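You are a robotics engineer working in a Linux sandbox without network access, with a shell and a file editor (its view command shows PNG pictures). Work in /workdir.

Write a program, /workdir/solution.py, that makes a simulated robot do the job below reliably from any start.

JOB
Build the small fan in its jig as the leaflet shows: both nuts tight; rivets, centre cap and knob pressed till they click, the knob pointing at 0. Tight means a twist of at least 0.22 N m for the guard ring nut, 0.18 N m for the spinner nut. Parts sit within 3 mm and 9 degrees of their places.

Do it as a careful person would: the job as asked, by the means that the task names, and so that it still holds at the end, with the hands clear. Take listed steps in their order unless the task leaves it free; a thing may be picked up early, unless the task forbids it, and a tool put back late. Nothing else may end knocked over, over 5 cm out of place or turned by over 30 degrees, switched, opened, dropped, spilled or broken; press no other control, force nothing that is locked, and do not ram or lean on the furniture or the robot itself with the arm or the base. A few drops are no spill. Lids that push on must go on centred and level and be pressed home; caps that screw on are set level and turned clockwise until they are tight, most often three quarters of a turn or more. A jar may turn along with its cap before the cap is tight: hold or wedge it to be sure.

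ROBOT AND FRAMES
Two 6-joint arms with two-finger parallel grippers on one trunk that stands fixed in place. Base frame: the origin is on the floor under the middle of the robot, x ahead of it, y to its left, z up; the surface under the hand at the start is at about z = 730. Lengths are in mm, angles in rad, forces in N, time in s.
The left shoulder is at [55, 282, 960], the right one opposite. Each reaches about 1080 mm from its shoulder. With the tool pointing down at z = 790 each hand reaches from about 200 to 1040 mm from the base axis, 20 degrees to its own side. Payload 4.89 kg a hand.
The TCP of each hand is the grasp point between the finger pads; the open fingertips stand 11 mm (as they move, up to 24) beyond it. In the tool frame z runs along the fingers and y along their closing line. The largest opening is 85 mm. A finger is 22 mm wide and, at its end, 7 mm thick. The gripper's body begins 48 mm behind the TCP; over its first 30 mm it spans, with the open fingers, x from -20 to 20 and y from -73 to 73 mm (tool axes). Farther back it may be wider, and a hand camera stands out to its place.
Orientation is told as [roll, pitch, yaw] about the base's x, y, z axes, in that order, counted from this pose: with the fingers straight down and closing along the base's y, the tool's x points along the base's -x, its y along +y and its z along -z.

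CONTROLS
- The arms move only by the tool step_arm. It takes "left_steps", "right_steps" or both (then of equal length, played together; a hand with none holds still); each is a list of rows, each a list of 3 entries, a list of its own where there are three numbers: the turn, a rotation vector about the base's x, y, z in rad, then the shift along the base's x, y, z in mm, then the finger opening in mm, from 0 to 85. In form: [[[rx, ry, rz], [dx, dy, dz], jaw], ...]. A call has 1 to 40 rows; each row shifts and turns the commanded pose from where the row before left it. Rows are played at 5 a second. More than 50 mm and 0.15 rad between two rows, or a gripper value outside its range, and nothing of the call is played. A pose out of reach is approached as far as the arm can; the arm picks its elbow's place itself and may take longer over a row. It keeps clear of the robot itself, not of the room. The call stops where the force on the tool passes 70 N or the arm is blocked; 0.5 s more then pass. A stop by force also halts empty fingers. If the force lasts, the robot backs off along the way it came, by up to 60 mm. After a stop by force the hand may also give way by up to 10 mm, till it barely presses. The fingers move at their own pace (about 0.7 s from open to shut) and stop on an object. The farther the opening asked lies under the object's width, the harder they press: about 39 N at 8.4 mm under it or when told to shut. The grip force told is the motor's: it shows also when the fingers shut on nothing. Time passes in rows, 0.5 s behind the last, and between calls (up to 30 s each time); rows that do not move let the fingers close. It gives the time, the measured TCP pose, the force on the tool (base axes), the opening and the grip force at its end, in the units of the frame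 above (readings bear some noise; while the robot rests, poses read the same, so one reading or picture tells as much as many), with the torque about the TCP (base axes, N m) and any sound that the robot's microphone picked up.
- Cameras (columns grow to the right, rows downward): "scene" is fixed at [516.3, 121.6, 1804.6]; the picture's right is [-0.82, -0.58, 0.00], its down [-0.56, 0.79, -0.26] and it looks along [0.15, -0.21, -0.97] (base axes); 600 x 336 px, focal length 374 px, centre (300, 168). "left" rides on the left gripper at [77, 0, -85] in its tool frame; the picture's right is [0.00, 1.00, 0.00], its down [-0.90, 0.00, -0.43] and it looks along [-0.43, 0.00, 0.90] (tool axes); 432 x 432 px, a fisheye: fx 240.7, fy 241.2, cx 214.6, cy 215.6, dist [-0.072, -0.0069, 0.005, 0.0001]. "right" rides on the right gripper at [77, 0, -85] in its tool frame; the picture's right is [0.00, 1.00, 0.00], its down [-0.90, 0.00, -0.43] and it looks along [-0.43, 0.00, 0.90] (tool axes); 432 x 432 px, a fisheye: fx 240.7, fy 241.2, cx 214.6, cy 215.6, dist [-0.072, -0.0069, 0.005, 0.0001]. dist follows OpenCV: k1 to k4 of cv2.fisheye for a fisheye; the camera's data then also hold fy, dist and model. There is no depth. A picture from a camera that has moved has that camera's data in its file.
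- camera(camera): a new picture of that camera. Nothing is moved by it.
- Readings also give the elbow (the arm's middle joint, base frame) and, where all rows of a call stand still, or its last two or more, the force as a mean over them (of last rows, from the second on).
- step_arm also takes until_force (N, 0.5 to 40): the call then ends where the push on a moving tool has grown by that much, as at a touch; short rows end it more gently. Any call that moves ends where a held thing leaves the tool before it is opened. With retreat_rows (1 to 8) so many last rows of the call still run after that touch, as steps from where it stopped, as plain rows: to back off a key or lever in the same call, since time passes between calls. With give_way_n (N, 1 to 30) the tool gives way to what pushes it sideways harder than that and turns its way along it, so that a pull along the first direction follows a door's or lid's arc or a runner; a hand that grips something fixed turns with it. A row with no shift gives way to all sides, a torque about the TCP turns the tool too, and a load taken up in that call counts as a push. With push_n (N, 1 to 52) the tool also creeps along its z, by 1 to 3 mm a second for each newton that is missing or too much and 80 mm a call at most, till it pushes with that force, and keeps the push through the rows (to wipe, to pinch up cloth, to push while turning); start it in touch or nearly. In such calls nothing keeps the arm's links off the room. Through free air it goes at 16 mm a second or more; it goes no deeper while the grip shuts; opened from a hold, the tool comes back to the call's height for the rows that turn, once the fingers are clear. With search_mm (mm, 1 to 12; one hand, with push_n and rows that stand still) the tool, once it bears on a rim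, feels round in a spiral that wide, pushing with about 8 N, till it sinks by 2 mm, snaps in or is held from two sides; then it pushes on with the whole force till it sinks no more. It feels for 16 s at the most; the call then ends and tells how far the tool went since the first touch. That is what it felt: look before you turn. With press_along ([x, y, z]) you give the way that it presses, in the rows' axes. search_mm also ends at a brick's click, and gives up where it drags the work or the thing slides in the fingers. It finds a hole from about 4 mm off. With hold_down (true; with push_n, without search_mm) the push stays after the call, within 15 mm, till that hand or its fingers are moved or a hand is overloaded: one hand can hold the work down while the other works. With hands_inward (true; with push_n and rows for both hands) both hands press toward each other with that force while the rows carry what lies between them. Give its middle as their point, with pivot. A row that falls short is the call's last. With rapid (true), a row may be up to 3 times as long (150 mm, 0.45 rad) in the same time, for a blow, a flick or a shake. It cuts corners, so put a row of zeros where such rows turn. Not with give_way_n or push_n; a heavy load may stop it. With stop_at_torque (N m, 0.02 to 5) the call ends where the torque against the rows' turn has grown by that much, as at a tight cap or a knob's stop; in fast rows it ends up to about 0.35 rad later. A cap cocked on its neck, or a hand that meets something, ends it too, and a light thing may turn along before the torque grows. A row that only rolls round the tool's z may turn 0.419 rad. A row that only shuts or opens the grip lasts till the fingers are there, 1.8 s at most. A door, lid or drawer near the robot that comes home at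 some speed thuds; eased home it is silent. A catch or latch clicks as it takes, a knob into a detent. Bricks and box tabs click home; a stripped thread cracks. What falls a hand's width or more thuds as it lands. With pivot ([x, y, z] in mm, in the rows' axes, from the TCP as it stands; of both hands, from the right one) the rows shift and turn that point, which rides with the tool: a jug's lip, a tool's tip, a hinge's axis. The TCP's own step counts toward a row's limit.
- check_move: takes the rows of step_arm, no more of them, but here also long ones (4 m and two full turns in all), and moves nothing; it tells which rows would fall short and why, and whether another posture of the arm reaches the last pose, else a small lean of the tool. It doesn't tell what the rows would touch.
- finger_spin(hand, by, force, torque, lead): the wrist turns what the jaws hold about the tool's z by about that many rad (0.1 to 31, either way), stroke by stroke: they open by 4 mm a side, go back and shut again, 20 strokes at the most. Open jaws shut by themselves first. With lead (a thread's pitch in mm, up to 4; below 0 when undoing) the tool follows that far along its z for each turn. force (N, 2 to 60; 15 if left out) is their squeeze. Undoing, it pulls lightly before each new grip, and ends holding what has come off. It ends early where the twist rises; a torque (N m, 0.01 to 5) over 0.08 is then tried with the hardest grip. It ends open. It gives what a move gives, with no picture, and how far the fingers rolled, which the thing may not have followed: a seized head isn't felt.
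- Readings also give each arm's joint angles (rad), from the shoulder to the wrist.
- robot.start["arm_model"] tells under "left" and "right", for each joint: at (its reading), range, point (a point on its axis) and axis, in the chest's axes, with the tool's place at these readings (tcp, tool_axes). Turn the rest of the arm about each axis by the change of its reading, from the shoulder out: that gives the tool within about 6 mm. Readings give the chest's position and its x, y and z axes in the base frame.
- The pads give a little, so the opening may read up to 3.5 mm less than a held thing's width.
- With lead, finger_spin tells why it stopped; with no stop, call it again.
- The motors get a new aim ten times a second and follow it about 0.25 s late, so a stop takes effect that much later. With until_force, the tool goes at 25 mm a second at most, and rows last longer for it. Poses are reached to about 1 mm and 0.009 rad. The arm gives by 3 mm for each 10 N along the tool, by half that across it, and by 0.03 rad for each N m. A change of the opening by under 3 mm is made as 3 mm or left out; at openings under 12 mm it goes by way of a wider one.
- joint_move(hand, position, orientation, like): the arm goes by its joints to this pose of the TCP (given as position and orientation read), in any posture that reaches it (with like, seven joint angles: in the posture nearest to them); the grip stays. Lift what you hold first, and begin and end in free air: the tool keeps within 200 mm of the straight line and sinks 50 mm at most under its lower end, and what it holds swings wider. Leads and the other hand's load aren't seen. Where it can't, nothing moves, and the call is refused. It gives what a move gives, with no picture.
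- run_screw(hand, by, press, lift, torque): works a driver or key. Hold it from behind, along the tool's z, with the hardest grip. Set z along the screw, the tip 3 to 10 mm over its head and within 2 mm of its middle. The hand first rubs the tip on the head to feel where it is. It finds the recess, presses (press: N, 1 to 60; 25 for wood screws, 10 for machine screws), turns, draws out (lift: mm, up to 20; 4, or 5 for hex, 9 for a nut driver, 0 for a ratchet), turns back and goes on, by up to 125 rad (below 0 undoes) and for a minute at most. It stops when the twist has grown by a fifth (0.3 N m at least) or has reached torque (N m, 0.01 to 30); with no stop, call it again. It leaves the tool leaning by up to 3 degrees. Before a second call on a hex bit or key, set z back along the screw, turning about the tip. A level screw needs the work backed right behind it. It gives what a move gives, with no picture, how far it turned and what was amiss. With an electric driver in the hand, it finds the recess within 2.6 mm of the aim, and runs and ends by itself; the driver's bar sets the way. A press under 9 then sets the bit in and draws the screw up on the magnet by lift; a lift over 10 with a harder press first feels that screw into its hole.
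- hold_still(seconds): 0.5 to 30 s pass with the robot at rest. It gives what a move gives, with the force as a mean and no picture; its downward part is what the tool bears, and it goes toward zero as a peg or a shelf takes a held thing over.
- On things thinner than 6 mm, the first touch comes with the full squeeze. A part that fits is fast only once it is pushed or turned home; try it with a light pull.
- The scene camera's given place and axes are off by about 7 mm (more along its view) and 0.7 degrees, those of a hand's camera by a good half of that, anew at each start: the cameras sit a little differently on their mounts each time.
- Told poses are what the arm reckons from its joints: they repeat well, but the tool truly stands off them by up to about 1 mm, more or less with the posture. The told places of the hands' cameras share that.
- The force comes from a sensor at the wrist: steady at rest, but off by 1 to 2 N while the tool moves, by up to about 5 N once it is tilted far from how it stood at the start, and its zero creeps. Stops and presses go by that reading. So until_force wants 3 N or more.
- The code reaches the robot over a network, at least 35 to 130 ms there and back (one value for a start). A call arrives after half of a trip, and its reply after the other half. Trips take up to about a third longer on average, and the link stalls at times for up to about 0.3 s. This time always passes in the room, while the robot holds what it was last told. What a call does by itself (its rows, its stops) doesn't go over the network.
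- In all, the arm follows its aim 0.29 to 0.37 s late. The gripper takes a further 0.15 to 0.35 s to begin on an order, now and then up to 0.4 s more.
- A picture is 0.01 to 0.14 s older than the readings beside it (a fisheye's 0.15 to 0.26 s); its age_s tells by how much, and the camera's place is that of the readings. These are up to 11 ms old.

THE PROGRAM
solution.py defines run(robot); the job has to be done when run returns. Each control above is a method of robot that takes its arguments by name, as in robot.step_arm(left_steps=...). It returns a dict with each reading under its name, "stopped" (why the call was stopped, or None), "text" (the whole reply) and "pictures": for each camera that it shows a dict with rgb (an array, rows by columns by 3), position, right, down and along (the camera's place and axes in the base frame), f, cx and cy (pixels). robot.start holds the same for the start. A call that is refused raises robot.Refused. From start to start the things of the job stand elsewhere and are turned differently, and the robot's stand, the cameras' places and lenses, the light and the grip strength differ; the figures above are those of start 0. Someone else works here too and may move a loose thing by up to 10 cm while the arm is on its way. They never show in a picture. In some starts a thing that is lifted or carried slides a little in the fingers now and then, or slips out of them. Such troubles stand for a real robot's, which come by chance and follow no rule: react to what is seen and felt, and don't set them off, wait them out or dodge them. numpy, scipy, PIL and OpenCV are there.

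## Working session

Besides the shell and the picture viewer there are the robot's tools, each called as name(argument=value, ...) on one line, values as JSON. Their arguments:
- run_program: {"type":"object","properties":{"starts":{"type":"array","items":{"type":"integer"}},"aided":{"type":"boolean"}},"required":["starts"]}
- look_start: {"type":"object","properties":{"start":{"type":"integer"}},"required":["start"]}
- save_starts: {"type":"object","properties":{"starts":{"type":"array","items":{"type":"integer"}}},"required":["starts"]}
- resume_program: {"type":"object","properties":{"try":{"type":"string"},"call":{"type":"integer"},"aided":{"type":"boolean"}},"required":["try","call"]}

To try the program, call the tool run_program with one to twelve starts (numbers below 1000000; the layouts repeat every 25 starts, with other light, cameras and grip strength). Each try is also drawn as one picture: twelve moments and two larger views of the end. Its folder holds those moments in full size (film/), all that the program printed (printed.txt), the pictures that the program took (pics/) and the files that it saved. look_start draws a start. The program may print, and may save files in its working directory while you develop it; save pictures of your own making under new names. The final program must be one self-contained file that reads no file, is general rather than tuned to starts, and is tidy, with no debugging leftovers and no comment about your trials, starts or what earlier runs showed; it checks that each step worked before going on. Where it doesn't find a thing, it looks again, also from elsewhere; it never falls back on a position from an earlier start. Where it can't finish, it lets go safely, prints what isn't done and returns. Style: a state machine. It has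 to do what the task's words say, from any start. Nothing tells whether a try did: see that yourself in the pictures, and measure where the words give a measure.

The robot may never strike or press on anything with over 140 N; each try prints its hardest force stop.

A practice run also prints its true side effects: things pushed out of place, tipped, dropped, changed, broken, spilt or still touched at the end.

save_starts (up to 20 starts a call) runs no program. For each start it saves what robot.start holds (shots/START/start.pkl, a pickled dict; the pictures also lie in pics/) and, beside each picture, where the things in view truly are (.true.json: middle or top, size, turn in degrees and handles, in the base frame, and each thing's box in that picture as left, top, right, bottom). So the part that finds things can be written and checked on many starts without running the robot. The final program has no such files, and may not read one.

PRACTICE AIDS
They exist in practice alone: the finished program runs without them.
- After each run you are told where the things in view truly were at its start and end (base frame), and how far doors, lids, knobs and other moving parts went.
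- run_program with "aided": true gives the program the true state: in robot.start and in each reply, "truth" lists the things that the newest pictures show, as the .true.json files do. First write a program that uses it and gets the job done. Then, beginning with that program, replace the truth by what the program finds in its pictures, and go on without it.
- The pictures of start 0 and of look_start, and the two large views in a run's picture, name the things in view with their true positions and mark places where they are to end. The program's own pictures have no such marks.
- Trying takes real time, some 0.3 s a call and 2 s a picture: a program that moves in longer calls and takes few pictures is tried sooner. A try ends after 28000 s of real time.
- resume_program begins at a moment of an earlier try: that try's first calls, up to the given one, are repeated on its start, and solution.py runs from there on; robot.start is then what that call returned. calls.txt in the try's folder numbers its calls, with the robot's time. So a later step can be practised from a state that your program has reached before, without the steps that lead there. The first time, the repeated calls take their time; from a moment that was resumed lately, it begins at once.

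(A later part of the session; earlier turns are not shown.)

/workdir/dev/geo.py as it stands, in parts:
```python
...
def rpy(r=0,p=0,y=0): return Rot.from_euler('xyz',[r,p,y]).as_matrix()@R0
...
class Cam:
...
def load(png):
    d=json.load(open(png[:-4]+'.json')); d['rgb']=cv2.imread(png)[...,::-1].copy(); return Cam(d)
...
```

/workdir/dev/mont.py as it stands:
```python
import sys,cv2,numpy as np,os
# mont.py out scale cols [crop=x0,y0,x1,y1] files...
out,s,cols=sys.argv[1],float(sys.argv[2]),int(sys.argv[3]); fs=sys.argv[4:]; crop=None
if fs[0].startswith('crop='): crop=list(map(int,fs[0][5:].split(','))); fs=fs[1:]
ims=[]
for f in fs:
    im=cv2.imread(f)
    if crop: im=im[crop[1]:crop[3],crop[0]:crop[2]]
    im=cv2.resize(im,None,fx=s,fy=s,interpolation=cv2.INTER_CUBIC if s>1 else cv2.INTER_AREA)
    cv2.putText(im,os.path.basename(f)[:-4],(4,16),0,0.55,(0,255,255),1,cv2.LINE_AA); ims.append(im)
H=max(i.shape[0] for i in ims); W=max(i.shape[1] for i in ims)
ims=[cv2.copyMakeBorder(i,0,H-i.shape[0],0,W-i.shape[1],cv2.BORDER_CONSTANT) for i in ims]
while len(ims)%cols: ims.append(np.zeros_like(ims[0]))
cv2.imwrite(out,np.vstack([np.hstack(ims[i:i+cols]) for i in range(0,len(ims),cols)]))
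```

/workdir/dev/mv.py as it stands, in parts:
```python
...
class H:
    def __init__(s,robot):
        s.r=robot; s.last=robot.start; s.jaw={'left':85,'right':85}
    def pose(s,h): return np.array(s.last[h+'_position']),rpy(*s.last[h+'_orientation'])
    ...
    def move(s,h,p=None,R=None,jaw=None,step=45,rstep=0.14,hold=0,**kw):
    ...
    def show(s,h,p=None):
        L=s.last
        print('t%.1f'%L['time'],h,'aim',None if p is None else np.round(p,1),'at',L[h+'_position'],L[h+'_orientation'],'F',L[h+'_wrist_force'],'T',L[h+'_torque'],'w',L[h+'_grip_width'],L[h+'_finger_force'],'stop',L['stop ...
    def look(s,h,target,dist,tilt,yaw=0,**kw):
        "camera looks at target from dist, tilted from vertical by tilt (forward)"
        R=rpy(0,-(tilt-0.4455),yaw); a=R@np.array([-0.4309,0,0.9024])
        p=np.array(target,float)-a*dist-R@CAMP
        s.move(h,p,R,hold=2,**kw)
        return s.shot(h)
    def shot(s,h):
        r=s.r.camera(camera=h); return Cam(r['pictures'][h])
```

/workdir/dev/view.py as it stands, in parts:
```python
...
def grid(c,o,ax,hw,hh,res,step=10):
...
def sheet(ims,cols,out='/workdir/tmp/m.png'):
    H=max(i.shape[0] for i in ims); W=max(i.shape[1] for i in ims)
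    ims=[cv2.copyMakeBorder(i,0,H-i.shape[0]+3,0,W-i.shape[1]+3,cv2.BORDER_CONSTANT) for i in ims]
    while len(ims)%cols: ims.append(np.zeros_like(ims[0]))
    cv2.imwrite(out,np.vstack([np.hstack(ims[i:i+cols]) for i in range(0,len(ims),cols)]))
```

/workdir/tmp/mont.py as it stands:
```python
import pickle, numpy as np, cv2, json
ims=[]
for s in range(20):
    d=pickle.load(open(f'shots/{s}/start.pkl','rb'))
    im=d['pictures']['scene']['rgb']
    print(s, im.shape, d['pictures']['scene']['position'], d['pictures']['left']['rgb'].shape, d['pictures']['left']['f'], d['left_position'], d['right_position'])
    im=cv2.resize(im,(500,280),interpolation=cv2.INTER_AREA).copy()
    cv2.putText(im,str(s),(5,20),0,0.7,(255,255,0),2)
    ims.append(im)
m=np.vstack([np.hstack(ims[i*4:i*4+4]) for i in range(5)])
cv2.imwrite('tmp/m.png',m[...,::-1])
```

View /workdir/tmp/m.png

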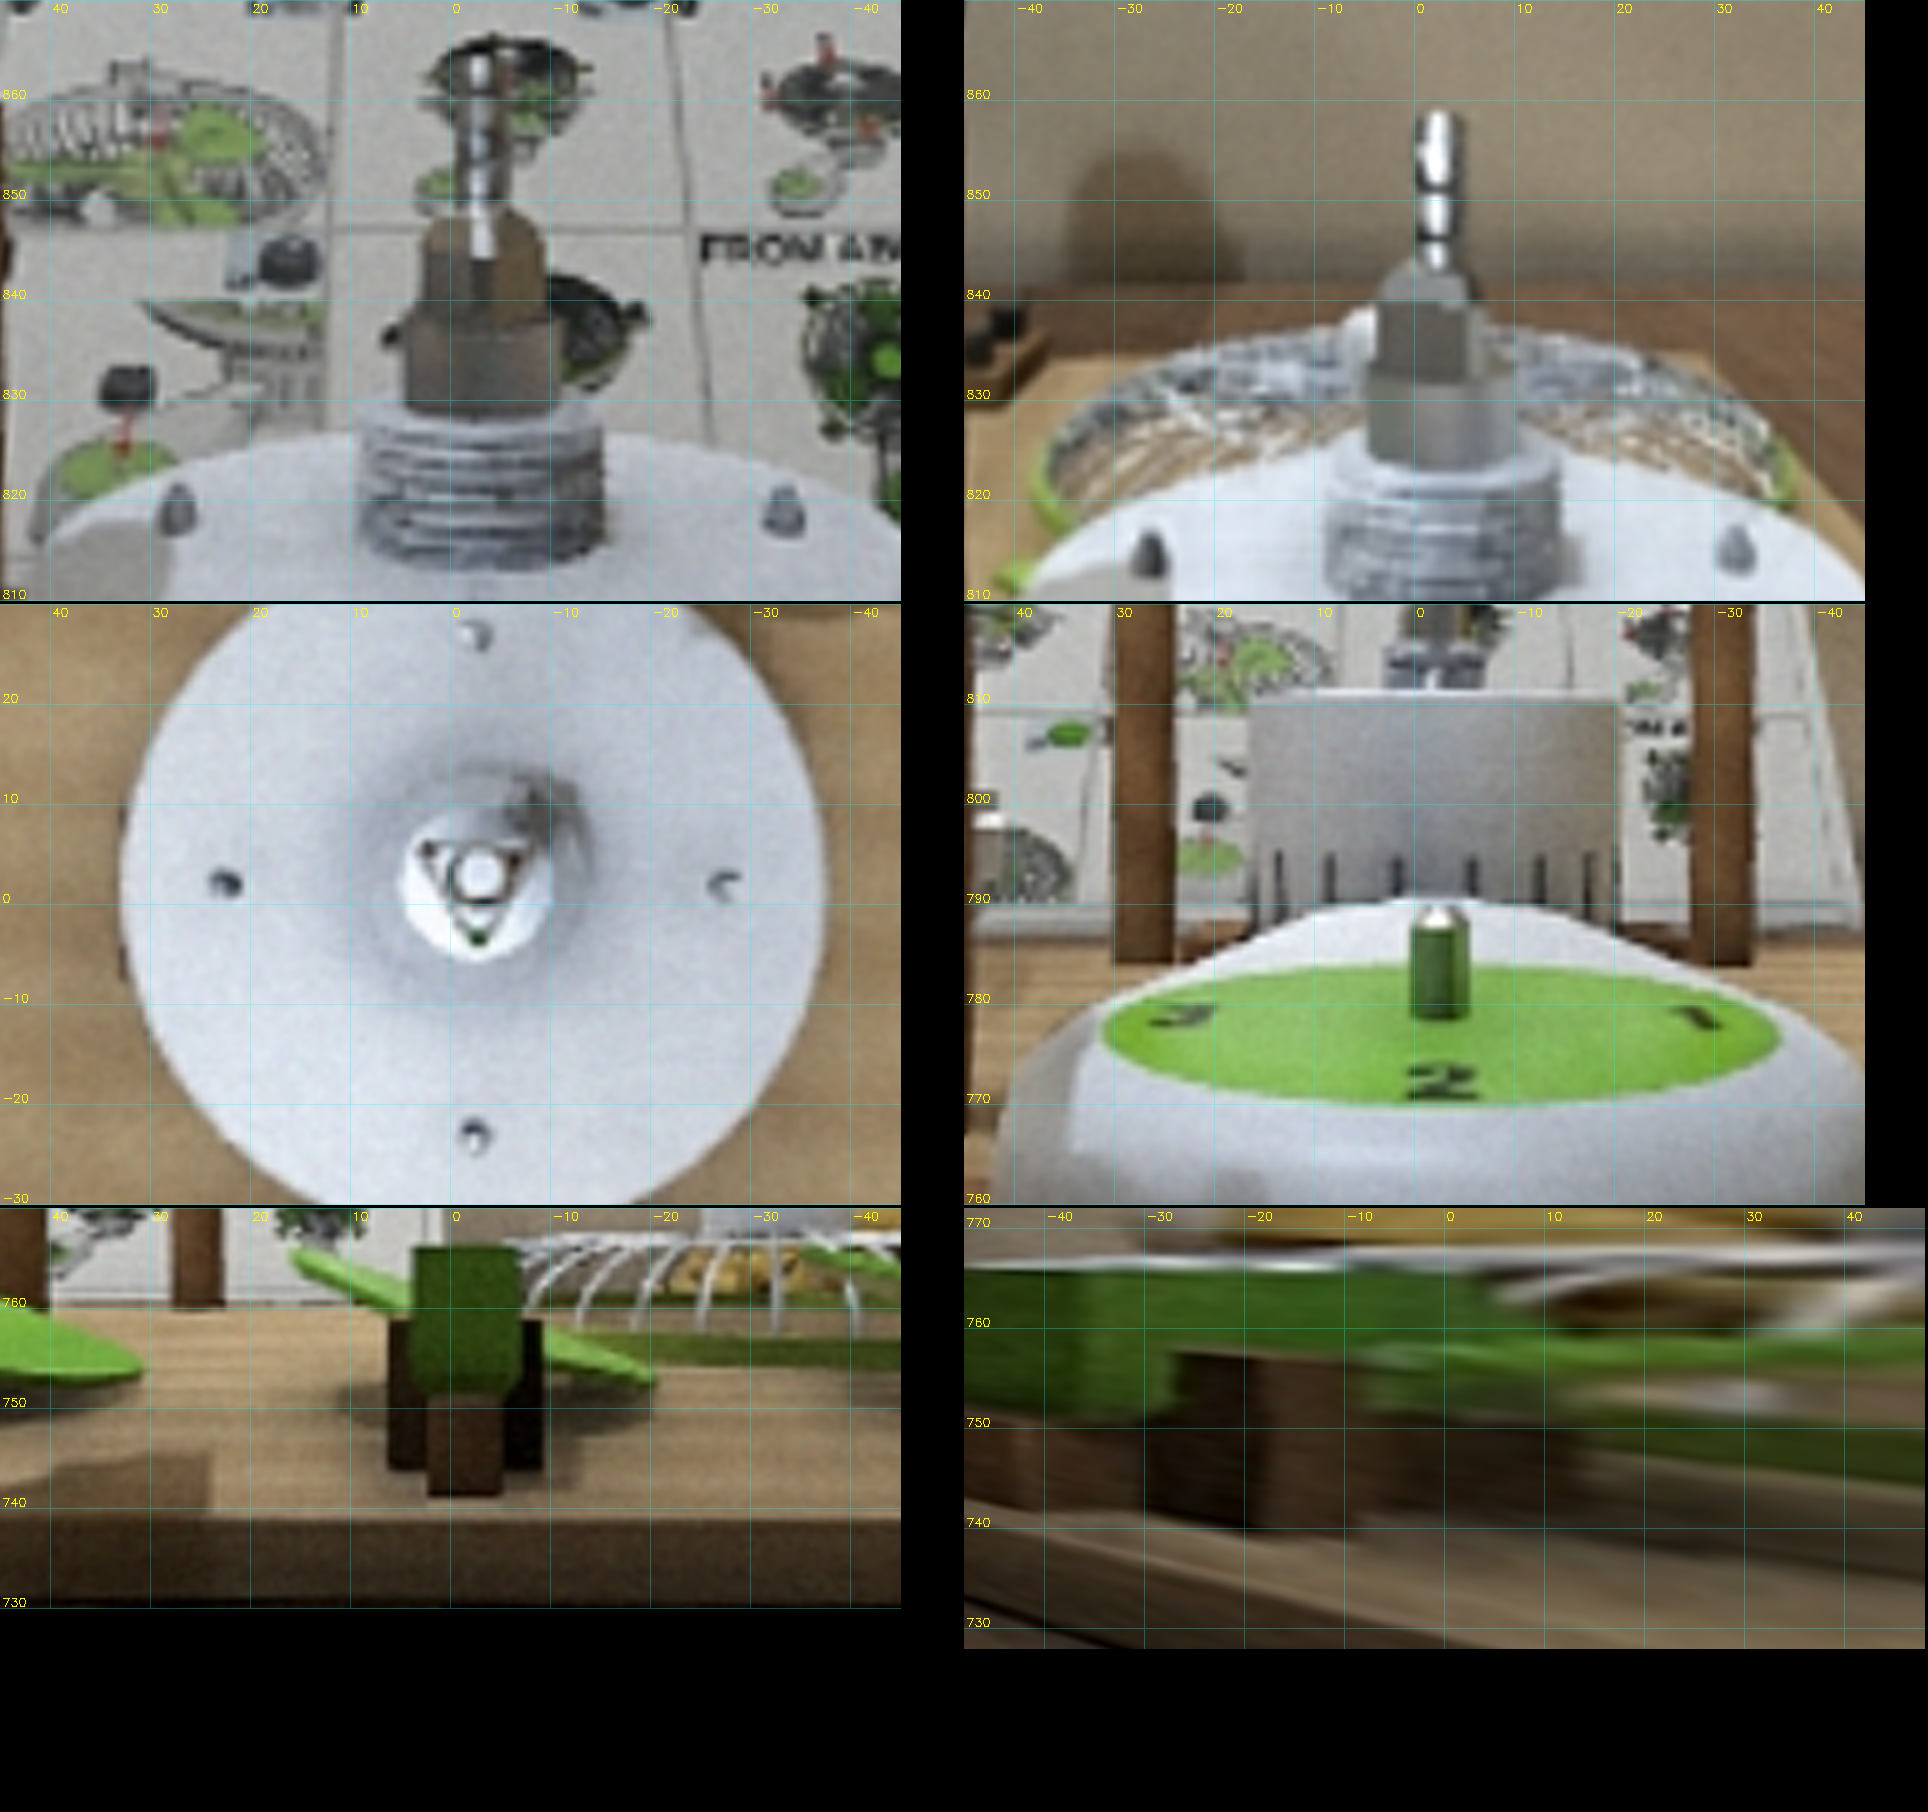

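View /workdir/runs/005_start10/film.png

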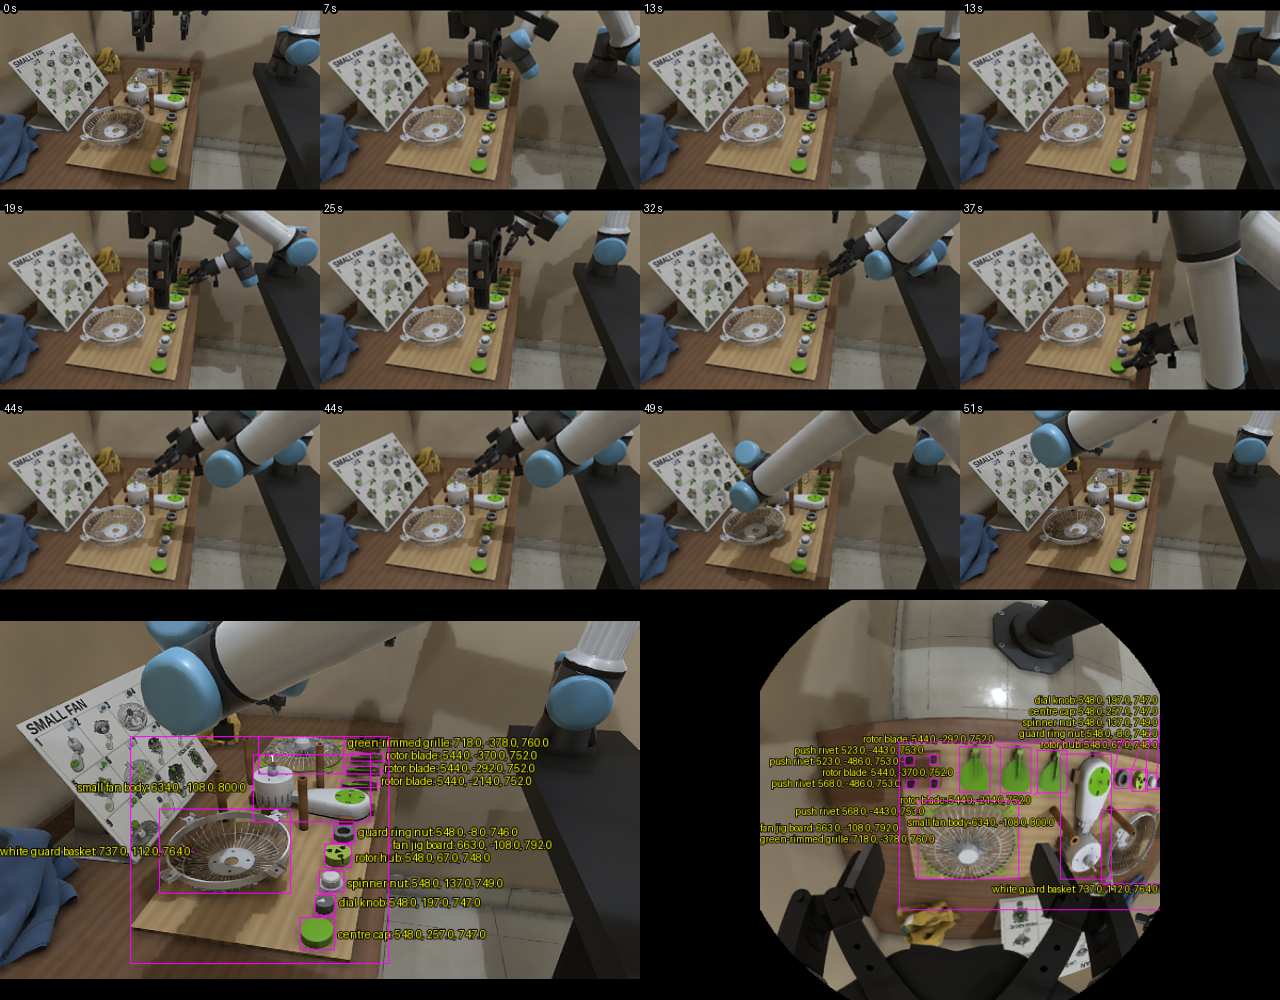

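```bash
cd /workdir; cat > tmp/t.py <<'E'
import sys,glob,pickle; sys.path.insert(0,'dev')
from view import *
for s in (0,1,2,3,10,25):
    d=pickle.load(open(f'shots/{s}/start.pkl','rb'))
    for h in ('left','right'):
        c=Cam(d['pictures'][h]); R=rpy(*d[h+'_orientation'])
        print(s,h,np.round(R.T@(c.p-d[h+'_position']),1),np.round(c.M@R,4).ravel()[[0,2,4,6,7]])
F=sorted(glob.glob('runs/005_start10/pics/*.png'))[3:]
C=[load(f) for f in F]
B=np.array([634,-108,0.])
sheet([grid(C[4],B+[-111,-356,755],'x',60,22,0.14),grid(C[7],B+[-86,138,755],'x',65,22,0.14),grid(C[8],B+[-86,275,755],'x',60,22,0.14),grid(C[9],B+[-86,340,755],'x',60,22,0.14),grid(C[6],B+[84,-270,760],'x',130,40,0.3),grid(C[10],B+[40,260,775],'x',130,40,0.3)],2)
E
python3 tmp/t.py
```

```text
0 left [ 77.1  -0.1 -85.3] [ 7.000e-04  0.000e+00  7.000e-04 -4.309e-01  3.000e-04]
0 right [ 76.1  -1.2 -84.8] [ 0.0013 -0.0006  0.0009 -0.4308  0.0011]
1 left [ 76.1   0.2 -85.1] [-1.100e-03  2.100e-03 -1.000e-04 -4.293e-01 -2.400e-03]
1 right [ 76.5   0.9 -84.9] [ 2.000e-04  1.500e-03  8.000e-04 -4.283e-01 -1.300e-03]
2 left [ 76.8   0.3 -85.1] [-1.000e-04  8.000e-04  2.000e-04 -4.295e-01 -8.000e-04]
2 right [ 77.6  -0.5 -84.7] [ 6.000e-04  8.000e-04  9.000e-04 -4.304e-01 -4.000e-04]
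3 left [ 76.7   0.4 -85.3] [-3.000e-04 -1.000e-04 -3.000e-04 -4.301e-01 -1.000e-04]
3 right [ 77.7  -0.2 -84.7] [ 1.000e-04 -1.000e-04  1.000e-04 -4.296e-01  1.000e-04]
10 left [ 77.3   0.3 -85.4] [ 0.0007 -0.0016 -0.     -0.4298  0.0018]
10 right [ 76.8  -0.9 -85.2] [ 6.000e-04 -2.100e-03 -4.000e-04 -4.291e-01  2.100e-03]
25 left [ 77.1   0.3 -85.6] [-4.000e-04  9.000e-04 -0.000e+00 -4.303e-01 -9.000e-04]
25 right [ 77.4  -0.6 -84.9] [-1.400e-03  4.000e-04 -1.100e-03 -4.288e-01 -1.000e-03]
```

View /workdir/tmp/m.png

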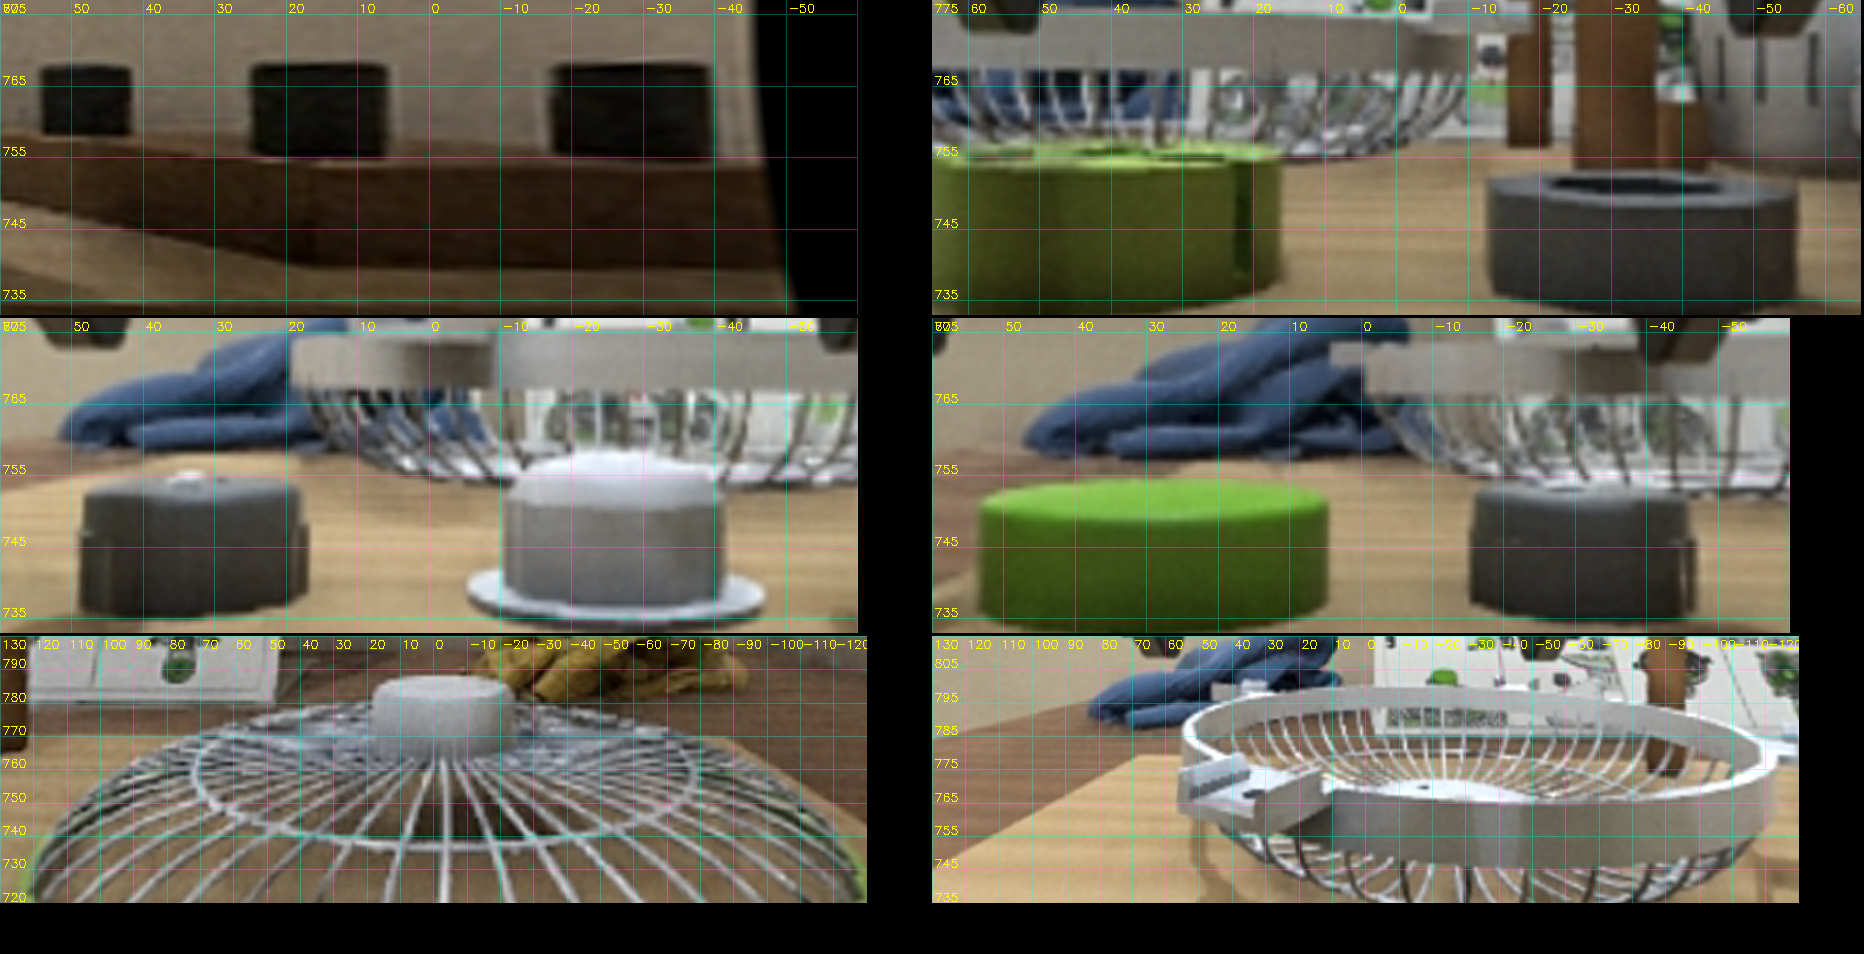

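```bash
cd /workdir; grep -n "reach\|stop [^N]" runs/005_start10/printed.txt | cut -c1-330; cat > tmp/t.py <<'E'
import sys,glob,pickle,re; sys.path.insert(0,'dev')
from view import *
np.set_printoptions(suppress=True,linewidth=200)
for run in ('004','005'):
  L=[l for l in open(f'runs/{run}_start10/printed.txt') if re.match(r't\d',l)]
  P=[(l.split()[1],np.array(eval(re.search(r'at (\[.*?\])',l).group(1))),eval(re.search(r'at \[.*?\] (\[.*?\])',l).group(1))) for l in L]
  for f in sorted(glob.glob(f'runs/{run}_start10/pics/*.png'))[3::2]:
    c=load(f); h='left' if 'left' in f else 'right'
    b=min((p for p in P if p[0]==h),key=lambda p:np.linalg.norm(p[1]+rpy(*p[2])@[77,0,-85]-c.p))
    R=rpy(*b[2]); print(f[-13:],np.round(R.T@(c.p-b[1]),1),np.round(c.M@R,4).ravel()[[0,2,4,6,7]])
E
python3 tmp/t.py
```

```text
10:t20.5 right aim [ 503. -464.  787.] at [503.5, -320.5, 786.5] [-0.005, -1.007, 0.005] F [-0.4, -1.5, 0.7] T [0.14, 0.01, 0.16] w 85.2 0.0 stop None ["right hand out of reach, approached as far as the arm can: row 1 (row 1: the arm would meet the robot's body; short by 15.0 mm and 0.0 rad)", "right joints allow a turn about th
11:t21.6 right aim [ 484. -464.  900.] at [503.6, -320.5, 786.7] [-0.005, -1.009, 0.005] F [-0.5, -1.0, 0.7] T [0.11, 0.01, 0.1] w 85.2 0.0 stop None ["right hand out of reach, approached as far as the arm can: row 1 (row 1: the arm would meet the robot's body; short by 37.0 mm and 0.0 rad)", "right joints allow a turn about the
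12:t22.5 right aim [ 534. -378.  900.] at [503.6, -320.5, 786.7] [-0.005, -1.009, 0.005] F [-0.7, -1.2, 0.6] T [0.12, -0.01, 0.13] w 85.2 0.0 stop None ["right hand out of reach, approached as far as the arm can: row 1 (row 1: the arm would meet the robot's body; short by 11.0 mm and 0.14 rad)", "right joints allow a turn about 
13:t23.4 right aim [ 534.  -381.9  794.9] at [503.6, -320.5, 786.7] [-0.005, -1.009, 0.005] F [-0.5, -1.2, 0.4] T [0.13, -0.02, 0.13] w 85.2 0.1 stop None ["right hand out of reach, approached as far as the arm can: row 1 (row 1: the arm would meet the robot's body; short by 6.0 mm and 0.14 rad)", "right joints allow a turn abou
005_right.png [ 77.1  -0.9 -84.8] [-0.0006 -0.0023 -0.0015 -0.429   0.0018]
009_right.png [ 77.   -1.2 -85.3] [-0.     -0.0021 -0.0009 -0.4295  0.0019]
014_right.png [ 76.8  -1.1 -85.2] [ 0.     -0.0027 -0.0011 -0.4296  0.0025]
019_right.png [ 77.   -0.9 -85.1] [ 0.     -0.0021 -0.0009 -0.4306  0.0019]
023_right.png [ 76.9  -1.2 -85.4] [-0.0007 -0.0017 -0.0014 -0.429   0.0012]
029_right.png [ 77.1  -1.2 -85.1] [ 0.0007 -0.0016 -0.     -0.4288  0.0018]
034_right.png [ 77.3  -1.2 -84.9] [ 0.0009 -0.0016  0.0002 -0.4298  0.0019]
039_right.png [ 77.3  -0.9 -84.7] [ 0.0012 -0.0018  0.0003 -0.4295  0.0021]
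043_right.png [ 77.6  -1.2 -85. ] [ 0.     -0.0014 -0.0006 -0.4308  0.0013]
/050_left.png [ 77.5   0.5 -85.5] [ 0.001  -0.0003  0.0007 -0.4296  0.0007]
/054_left.png [ 77.    0.3 -85.5] [ 0.0003 -0.001  -0.0002 -0.4303  0.0011]
/059_left.png [ 77.8   0.1 -85.1] [ 0.0009 -0.0023 -0.0002 -0.4302  0.0025]
/065_left.png [ 77.8   0.2 -85.2] [ 0.0011 -0.0017  0.0003 -0.4307  0.002 ]
005_right.png [ 76.6  -1.  -85.1] [-0.0014 -0.0004 -0.0015 -0.4303 -0.0002]
011_right.png [ 76.4  -0.9 -85.2] [-0.0013 -0.0011 -0.0017 -0.4292  0.0005]
018_right.png [ 76.9  -0.9 -85.3] [-0.0008 -0.0016 -0.0014 -0.4312  0.0011]
026_right.png [ 77.3  -1.  -85.1] [-0.0008 -0.0005 -0.0009 -0.4305  0.0001]
/033_left.png [ 76.2   0.1 -85.5] [-0.0005 -0.002  -0.0013 -0.4306  0.0016]
/040_left.png [ 76.6  -0.  -85.7] [-0.0013 -0.0009 -0.0016 -0.4307  0.0002]
```

```bash
cd /workdir; python3 - <<'E'
s=open('dev/mv.py').read()
s=s.replace("s.r=robot;","s.log=open('log.txt','w',buffering=1); s.n=0; s.r=robot;")
s=s.replace("print('t%.1f'%L['time']","print('t%.1f'%L['time']").replace("if not l.startswith(('left_','right_','time','chest'))])","if not l.startswith(('left_','right_','time','chest','left joints','right joints'))],file=s.log)")
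s=s.replace("r=s.r.camera(camera=h); return Cam(r['pictures'][h])","r=s.r.camera(camera=h); s.last=r; import pickle; s.n+=1; pickle.dump((h,r),open('shot%03d.pkl'%s.n,'wb')); return Cam(r['pictures'][h])")
open('dev/mv.py','w').write(s)
E
cat > dev/e1.py <<'E'
def run(robot):
    h=H(robot)
    B=np.array([t for t in robot.start['truth'] if t['name']=='small fan body'][0]['centre'])*[1,1,0]
    M=B+[84,0,0]
    for a,b,sg in (('right','left',-1),('left','right',1)):
        h.move(b,[520,-sg*420,1080],rpy())
        h.move(a,M+[-50,0,1050],rpy())
        for yaw,tilt,d in ((0,0.45,270),(0,0.0,250),(0,0.9,270),(1.57,0.45,260),(1.57,0.8,260),(-1.57,0.45,260),(-1.57,0.1,260),(sg*2.4,0.45,260)):
            h.look(a,M+[-40,0,815],d,tilt,yaw) if abs(yaw)<2 else None
        h.move(a,M+[-50,0,1000],rpy())
        if a=='right':
          for d in (0,0,0,0.3,0.3,0.3,0,-0.3,-0.3,-0.3,1,-1,0,0,20,-20,0):
            h.last=robot.step_arm(right_steps=[[[0,0,0],[d,d,d],85]]); h.show(a,[d]*3)
          for d in (0.003,0.003,0.003,-0.003,-0.003,-0.003,0):
            h.last=robot.step_arm(right_steps=[[[d,d,d],[0,0,0],85]]); h.show(a,[d*1000]*3)
          h.last=robot.hold_still(seconds=2); h.show(a)
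E
cat dev/geo.py dev/mv.py dev/e1.py > solution.py
```

```text
(no output)
```

run_program(starts=[3], aided=true)

```text
start 3: the program crashed; ended at 6 s after 4 calls; force stops 0; side effects: none; picture: runs/006_start3/film.png
truly, at the start (base frame, mm): white guard basket middle [846.0, 284.0, 764.0], turned 85.0 degrees; rotor hub middle [581.0, 123.0, 745.0], turned 170.0 degrees; rotor blade middle [644.0, -114.0, 752.0], turned 0.0 degrees; rotor blade middle [644.0, -192.0, 752.0], turned 0.0 degrees; rotor blade middle [644.0, -270.0, 752.0], turned 0.0 degrees; green-rimmed grille middle [849.0, -327.0, 760.0], turned 16.0 degrees; guard ring nut middle [649.0, 106.0, 746.0], turned -93.0 degrees; spinner nut middle [648.0, 237.0, 749.0], turned -90.0 degrees; push rivet middle [596.0, -342.0, 746.0], turned 9.0 degrees; push rivet middle [668.0, -343.0, 753.0], turned -90.0 degrees; push rivet middle [603.0, -373.0, 746.0], turned -97.0 degrees; push rivet middle [668.0, -386.0, 753.0], turned -90.0 degrees; centre cap middle [613.0, 344.0, 747.0], turned 85.0 degrees; dial knob middle [595.0, 265.0, 747.0], turned -87.0 degrees; small fan body middle [734.0, -8.0, 800.0], turned -90.0 degrees; fan jig board middle [763.0, -8.0, 792.0], turned -90.0 degrees
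truly, at the end (base frame, mm): white guard basket middle [846.0, 284.0, 764.0], turned 85.0 degrees; rotor hub middle [581.0, 123.0, 745.0], turned 170.0 degrees; rotor blade middle [644.0, -114.0, 752.0], turned 0.0 degrees; rotor blade middle [644.0, -192.0, 752.0], turned 0.0 degrees; rotor blade middle [644.0, -270.0, 752.0], turned 0.0 degrees; green-rimmed grille middle [849.0, -327.0, 760.0], turned 16.0 degrees; guard ring nut middle [649.0, 106.0, 746.0], turned -93.0 degrees; spinner nut middle [648.0, 237.0, 749.0], turned -90.0 degrees; push rivet middle [596.0, -342.0, 746.0], turned 9.0 degrees; push rivet middle [668.0, -343.0, 753.0], turned -90.0 degrees; push rivet middle [603.0, -373.0, 746.0], turned -97.0 degrees; push rivet middle [668.0, -386.0, 753.0], turned -90.0 degrees; centre cap middle [613.0, 344.0, 747.0], turned 85.0 degrees; dial knob middle [595.0, 265.0, 747.0], turned -87.0 degrees; small fan body middle [734.0, -8.0, 800.0], turned -90.0 degrees; fan jig board middle [763.0, -8.0, 792.0], turned -90.0 degrees
Traceback (most recent call last):
  File "solution.py", line 81, in run
    h.look(a,M+[-40,0,815],d,tilt,yaw) if abs(yaw)<2 else None
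    ~~~~~~^^^^^^^^^^^^^^^^^^^^^^^^^^^^
  File "solution.py", line 69, in look
    s.move(h,p,R,hold=2,**kw)
    ~~~~~~^^^^^^^^^^^^^^^^^^^
  File "solution.py", line 52, in move
    p0,Ra=s.pose(h)
          ~~~~~~^^^
  File "solution.py", line 46, in pose
    def pose(s,h): return np.array(s.last[h+'_position']),rpy(*s.last[h+'_orientation'])
                                   ~~~~~~^^^^^^^^^^^^^^^
KeyError: 'right_position'
```

```bash
cd /workdir; sed -i "s/r=s.r.camera(camera=h); s.last=r; import pickle; s.n+=1; pickle.dump((h,r),/r=s.r.camera(camera=h); import pickle; s.n+=1; pickle.dump((h,r,s.last),/" dev/mv.py; cat dev/geo.py dev/mv.py dev/e1.py > solution.py
```

```text
(no output)
```

run_program(starts=[3], aided=true)

```text
start 3: the program ran to its end; ended at 80 s after 59 calls; force stops 0; side effects: none; picture: runs/007_start3/film.png
truly, at the start (base frame, mm): white guard basket middle [846.0, 284.0, 764.0], turned 85.0 degrees; rotor hub middle [581.0, 123.0, 745.0], turned 170.0 degrees; rotor blade middle [644.0, -114.0, 752.0], turned 0.0 degrees; rotor blade middle [644.0, -192.0, 752.0], turned 0.0 degrees; rotor blade middle [644.0, -270.0, 752.0], turned 0.0 degrees; green-rimmed grille middle [849.0, -327.0, 760.0], turned 16.0 degrees; guard ring nut middle [649.0, 106.0, 746.0], turned -93.0 degrees; spinner nut middle [648.0, 237.0, 749.0], turned -90.0 degrees; push rivet middle [596.0, -342.0, 746.0], turned 9.0 degrees; push rivet middle [668.0, -343.0, 753.0], turned -90.0 degrees; push rivet middle [603.0, -373.0, 746.0], turned -97.0 degrees; push rivet middle [668.0, -386.0, 753.0], turned -90.0 degrees; centre cap middle [613.0, 344.0, 747.0], turned 85.0 degrees; dial knob middle [595.0, 265.0, 747.0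], turned -87.0 degrees; small fan body middle [734.0, -8.0, 800.0], turned -90.0 degrees; fan jig board middle [763.0, -8.0, 792.0], turned -90.0 degrees
truly, at the end (base frame, mm): white guard basket middle [846.0, 284.0, 764.0], turned 85.0 degrees; rotor hub middle [581.0, 123.0, 745.0], turned 170.0 degrees; rotor blade middle [644.0, -114.0, 752.0], turned 0.0 degrees; rotor blade middle [644.0, -192.0, 752.0], turned 0.0 degrees; rotor blade middle [644.0, -270.0, 752.0], turned 0.0 degrees; green-rimmed grille middle [849.0, -327.0, 760.0], turned 16.0 degrees; guard ring nut middle [649.0, 106.0, 746.0], turned -93.0 degrees; spinner nut middle [648.0, 237.0, 749.0], turned -90.0 degrees; push rivet middle [596.0, -342.0, 746.0], turned 9.0 degrees; push rivet middle [668.0, -343.0, 753.0], turned -90.0 degrees; push rivet middle [603.0, -373.0, 746.0], turned -97.0 degrees; centre cap middle [613.0, 344.0, 747.0], turned 85.0 degrees; dial knob middle [595.0, 265.0, 747.0], turned -87.0 degrees; small fan body middle [734.0, -8.0, 800.0], turned -90.0 degrees; fan jig board middle [763.0, -8.0, 792.0], turned -90.0 degrees; small fan leaflet middle [1113.0, -32.0, 863.0], turned -90.0 degrees
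```

```bash
cd /workdir; D=$(ls -d runs/*_start3 | tail -1); echo $D; cut -c1-130 $D/log.txt | sed -n 11,36p; grep -c reach $D/log.txt; python3 dev/mont.py tmp/m.png 1.1 4 crop=0,0,432,340 $(ls $D/pics/*.png | tail -14 | head -8)
```

```text
runs/007_start3
t27.7 right aim [0 0 0] at [768.1, -7.9, 1000.2] [0.0, 0.003, 0.002] F [0.1, -0.2, -0.7] T [0.03, 0.0, -0.01] w 85.3 0.2 stop None
t28.7 right aim [0 0 0] at [768.1, -7.9, 1000.2] [0.0, 0.003, 0.002] F [0.2, -0.2, -0.8] T [0.03, 0.01, 0.0] w 85.3 0.1 stop None 
t29.7 right aim [0 0 0] at [768.1, -7.9, 1000.2] [0.0, 0.003, 0.002] F [0.3, -0.1, -0.7] T [0.01, 0.02, 0.0] w 85.3 0.1 stop None 
t30.7 right aim [0.3 0.3 0.3] at [768.0, -7.9, 1000.2] [0.0, 0.003, 0.002] F [0.2, -0.1, -0.8] T [0.02, 0.02, -0.01] w 85.3 0.1 st
t31.7 right aim [0.3 0.3 0.3] at [768.1, -7.9, 1000.2] [0.0, 0.003, 0.002] F [0.3, -0.2, -0.9] T [0.03, 0.03, 0.01] w 85.3 0.1 sto
t32.7 right aim [0.3 0.3 0.3] at [768.7, -7.8, 1001.3] [0.0, 0.003, 0.002] F [0.3, 0.0, -0.6] T [0.01, 0.03, 0.0] w 85.3 0.0 stop 
t33.7 right aim [0 0 0] at [768.7, -7.8, 1001.3] [0.0, 0.003, 0.002] F [0.2, 0.0, -0.5] T [0.01, 0.02, -0.01] w 85.3 0.1 stop None
t34.7 right aim [-0.3 -0.3 -0.3] at [768.7, -7.8, 1000.2] [0.0, 0.003, 0.002] F [-0.1, -0.4, -0.2] T [0.05, -0.03, 0.0] w 85.3 0.1
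t35.8 right aim [-0.3 -0.3 -0.3] at [768.7, -7.8, 1000.2] [0.0, 0.003, 0.002] F [-0.1, -0.2, -0.2] T [0.05, -0.03, 0.0] w 85.3 0.0
t36.7 right aim [-0.3 -0.3 -0.3] at [767.7, -8.1, 1000.2] [0.0, 0.001, 0.002] F [0.0, 0.3, -0.5] T [-0.04, -0.01, 0.0] w 85.3 0.1 
t37.8 right aim [1 1 1] at [768.6, -6.8, 1001.3] [0.0, 0.001, 0.002] F [0.1, 0.3, -0.5] T [-0.05, 0.0, 0.0] w 85.3 0.1 stop None [
t38.8 right aim [-1 -1 -1] at [767.7, -7.5, 1000.0] [0.0, 0.003, 0.002] F [0.0, 0.1, -0.3] T [-0.01, -0.01, 0.0] w 85.3 0.1 stop N
t39.8 right aim [0 0 0] at [768.3, -8.1, 1000.0] [0.0, 0.003, 0.002] F [-0.2, 0.2, -0.2] T [-0.02, -0.02, 0.0] w 85.3 0.0 stop Non
t40.8 right aim [0 0 0] at [768.3, -8.1, 1000.0] [0.0, 0.003, 0.002] F [-0.2, 0.1, -0.4] T [-0.01, -0.04, 0.01] w 85.3 0.0 stop No
t41.8 right aim [20 20 20] at [787.7, 12.1, 1019.8] [-0.002, 0.003, 0.002] F [-0.3, 0.1, -0.4] T [-0.01, -0.04, 0.0] w 85.3 0.0 st
t42.8 right aim [-20 -20 -20] at [768.4, -8.3, 999.9] [0.0, 0.003, 0.002] F [0.0, 0.1, -0.2] T [0.0, 0.01, 0.0] w 85.3 0.0 stop No
t43.8 right aim [0 0 0] at [768.2, -8.3, 1000.1] [0.0, 0.003, 0.002] F [0.1, 0.4, -0.2] T [-0.05, 0.02, 0.0] w 85.3 0.0 stop None 
t44.8 right aim [3. 3. 3.] at [768.2, -8.2, 1000.0] [0.0, 0.003, 0.002] F [0.0, 0.2, -0.5] T [-0.02, 0.0, 0.01] w 85.3 0.0 stop No
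t45.8 right aim [3. 3. 3.] at [768.2, -8.3, 1000.1] [0.007, 0.007, 0.01] F [0.0, 0.2, -0.5] T [-0.02, 0.0, 0.0] w 85.3 0.2 stop No
t46.8 right aim [3. 3. 3.] at [768.2, -8.3, 1000.1] [0.007, 0.007, 0.01] F [0.0, 0.4, -0.4] T [-0.04, -0.01, 0.0] w 85.3 0.1 stop 
t47.8 right aim [-3. -3. -3.] at [768.2, -8.3, 1000.1] [0.007, 0.007, 0.01] F [0.2, 0.3, -0.2] T [-0.05, 0.03, 0.0] w 85.3 0.1 sto
t48.8 right aim [-3. -3. -3.] at [768.2, -8.3, 1000.1] [0.007, 0.007, 0.01] F [0.0, 0.3, -0.4] T [-0.03, 0.0, 0.0] w 85.3 0.0 stop
t49.8 right aim [-3. -3. -3.] at [768.2, -8.2, 1000.1] [0.0, 0.002, 0.002] F [0.3, 0.4, -0.2] T [-0.06, 0.05, -0.01] w 85.3 0.1 st
t50.8 right aim [0 0 0] at [768.2, -8.2, 1000.1] [0.0, 0.002, 0.002] F [0.0, 0.3, -0.2] T [-0.05, 0.0, 0.01] w 85.3 0.0 stop None 
t53.4 right aim None at [768.2, -8.2, 1000.1] [0.0, 0.002, 0.002] F [0.1, 0.5, 0.0] T [-0.06, 0.02, 0.01] w 85.3 0.1 stop None []
t56.6 right aim [ 520 -420 1080] at [519.0, -419.3, 1080.0] [0.002, 0.002, 0.002] F [0.2, 0.2, -0.6] T [-0.02, 0.03, -0.01] w 85.3
4
```

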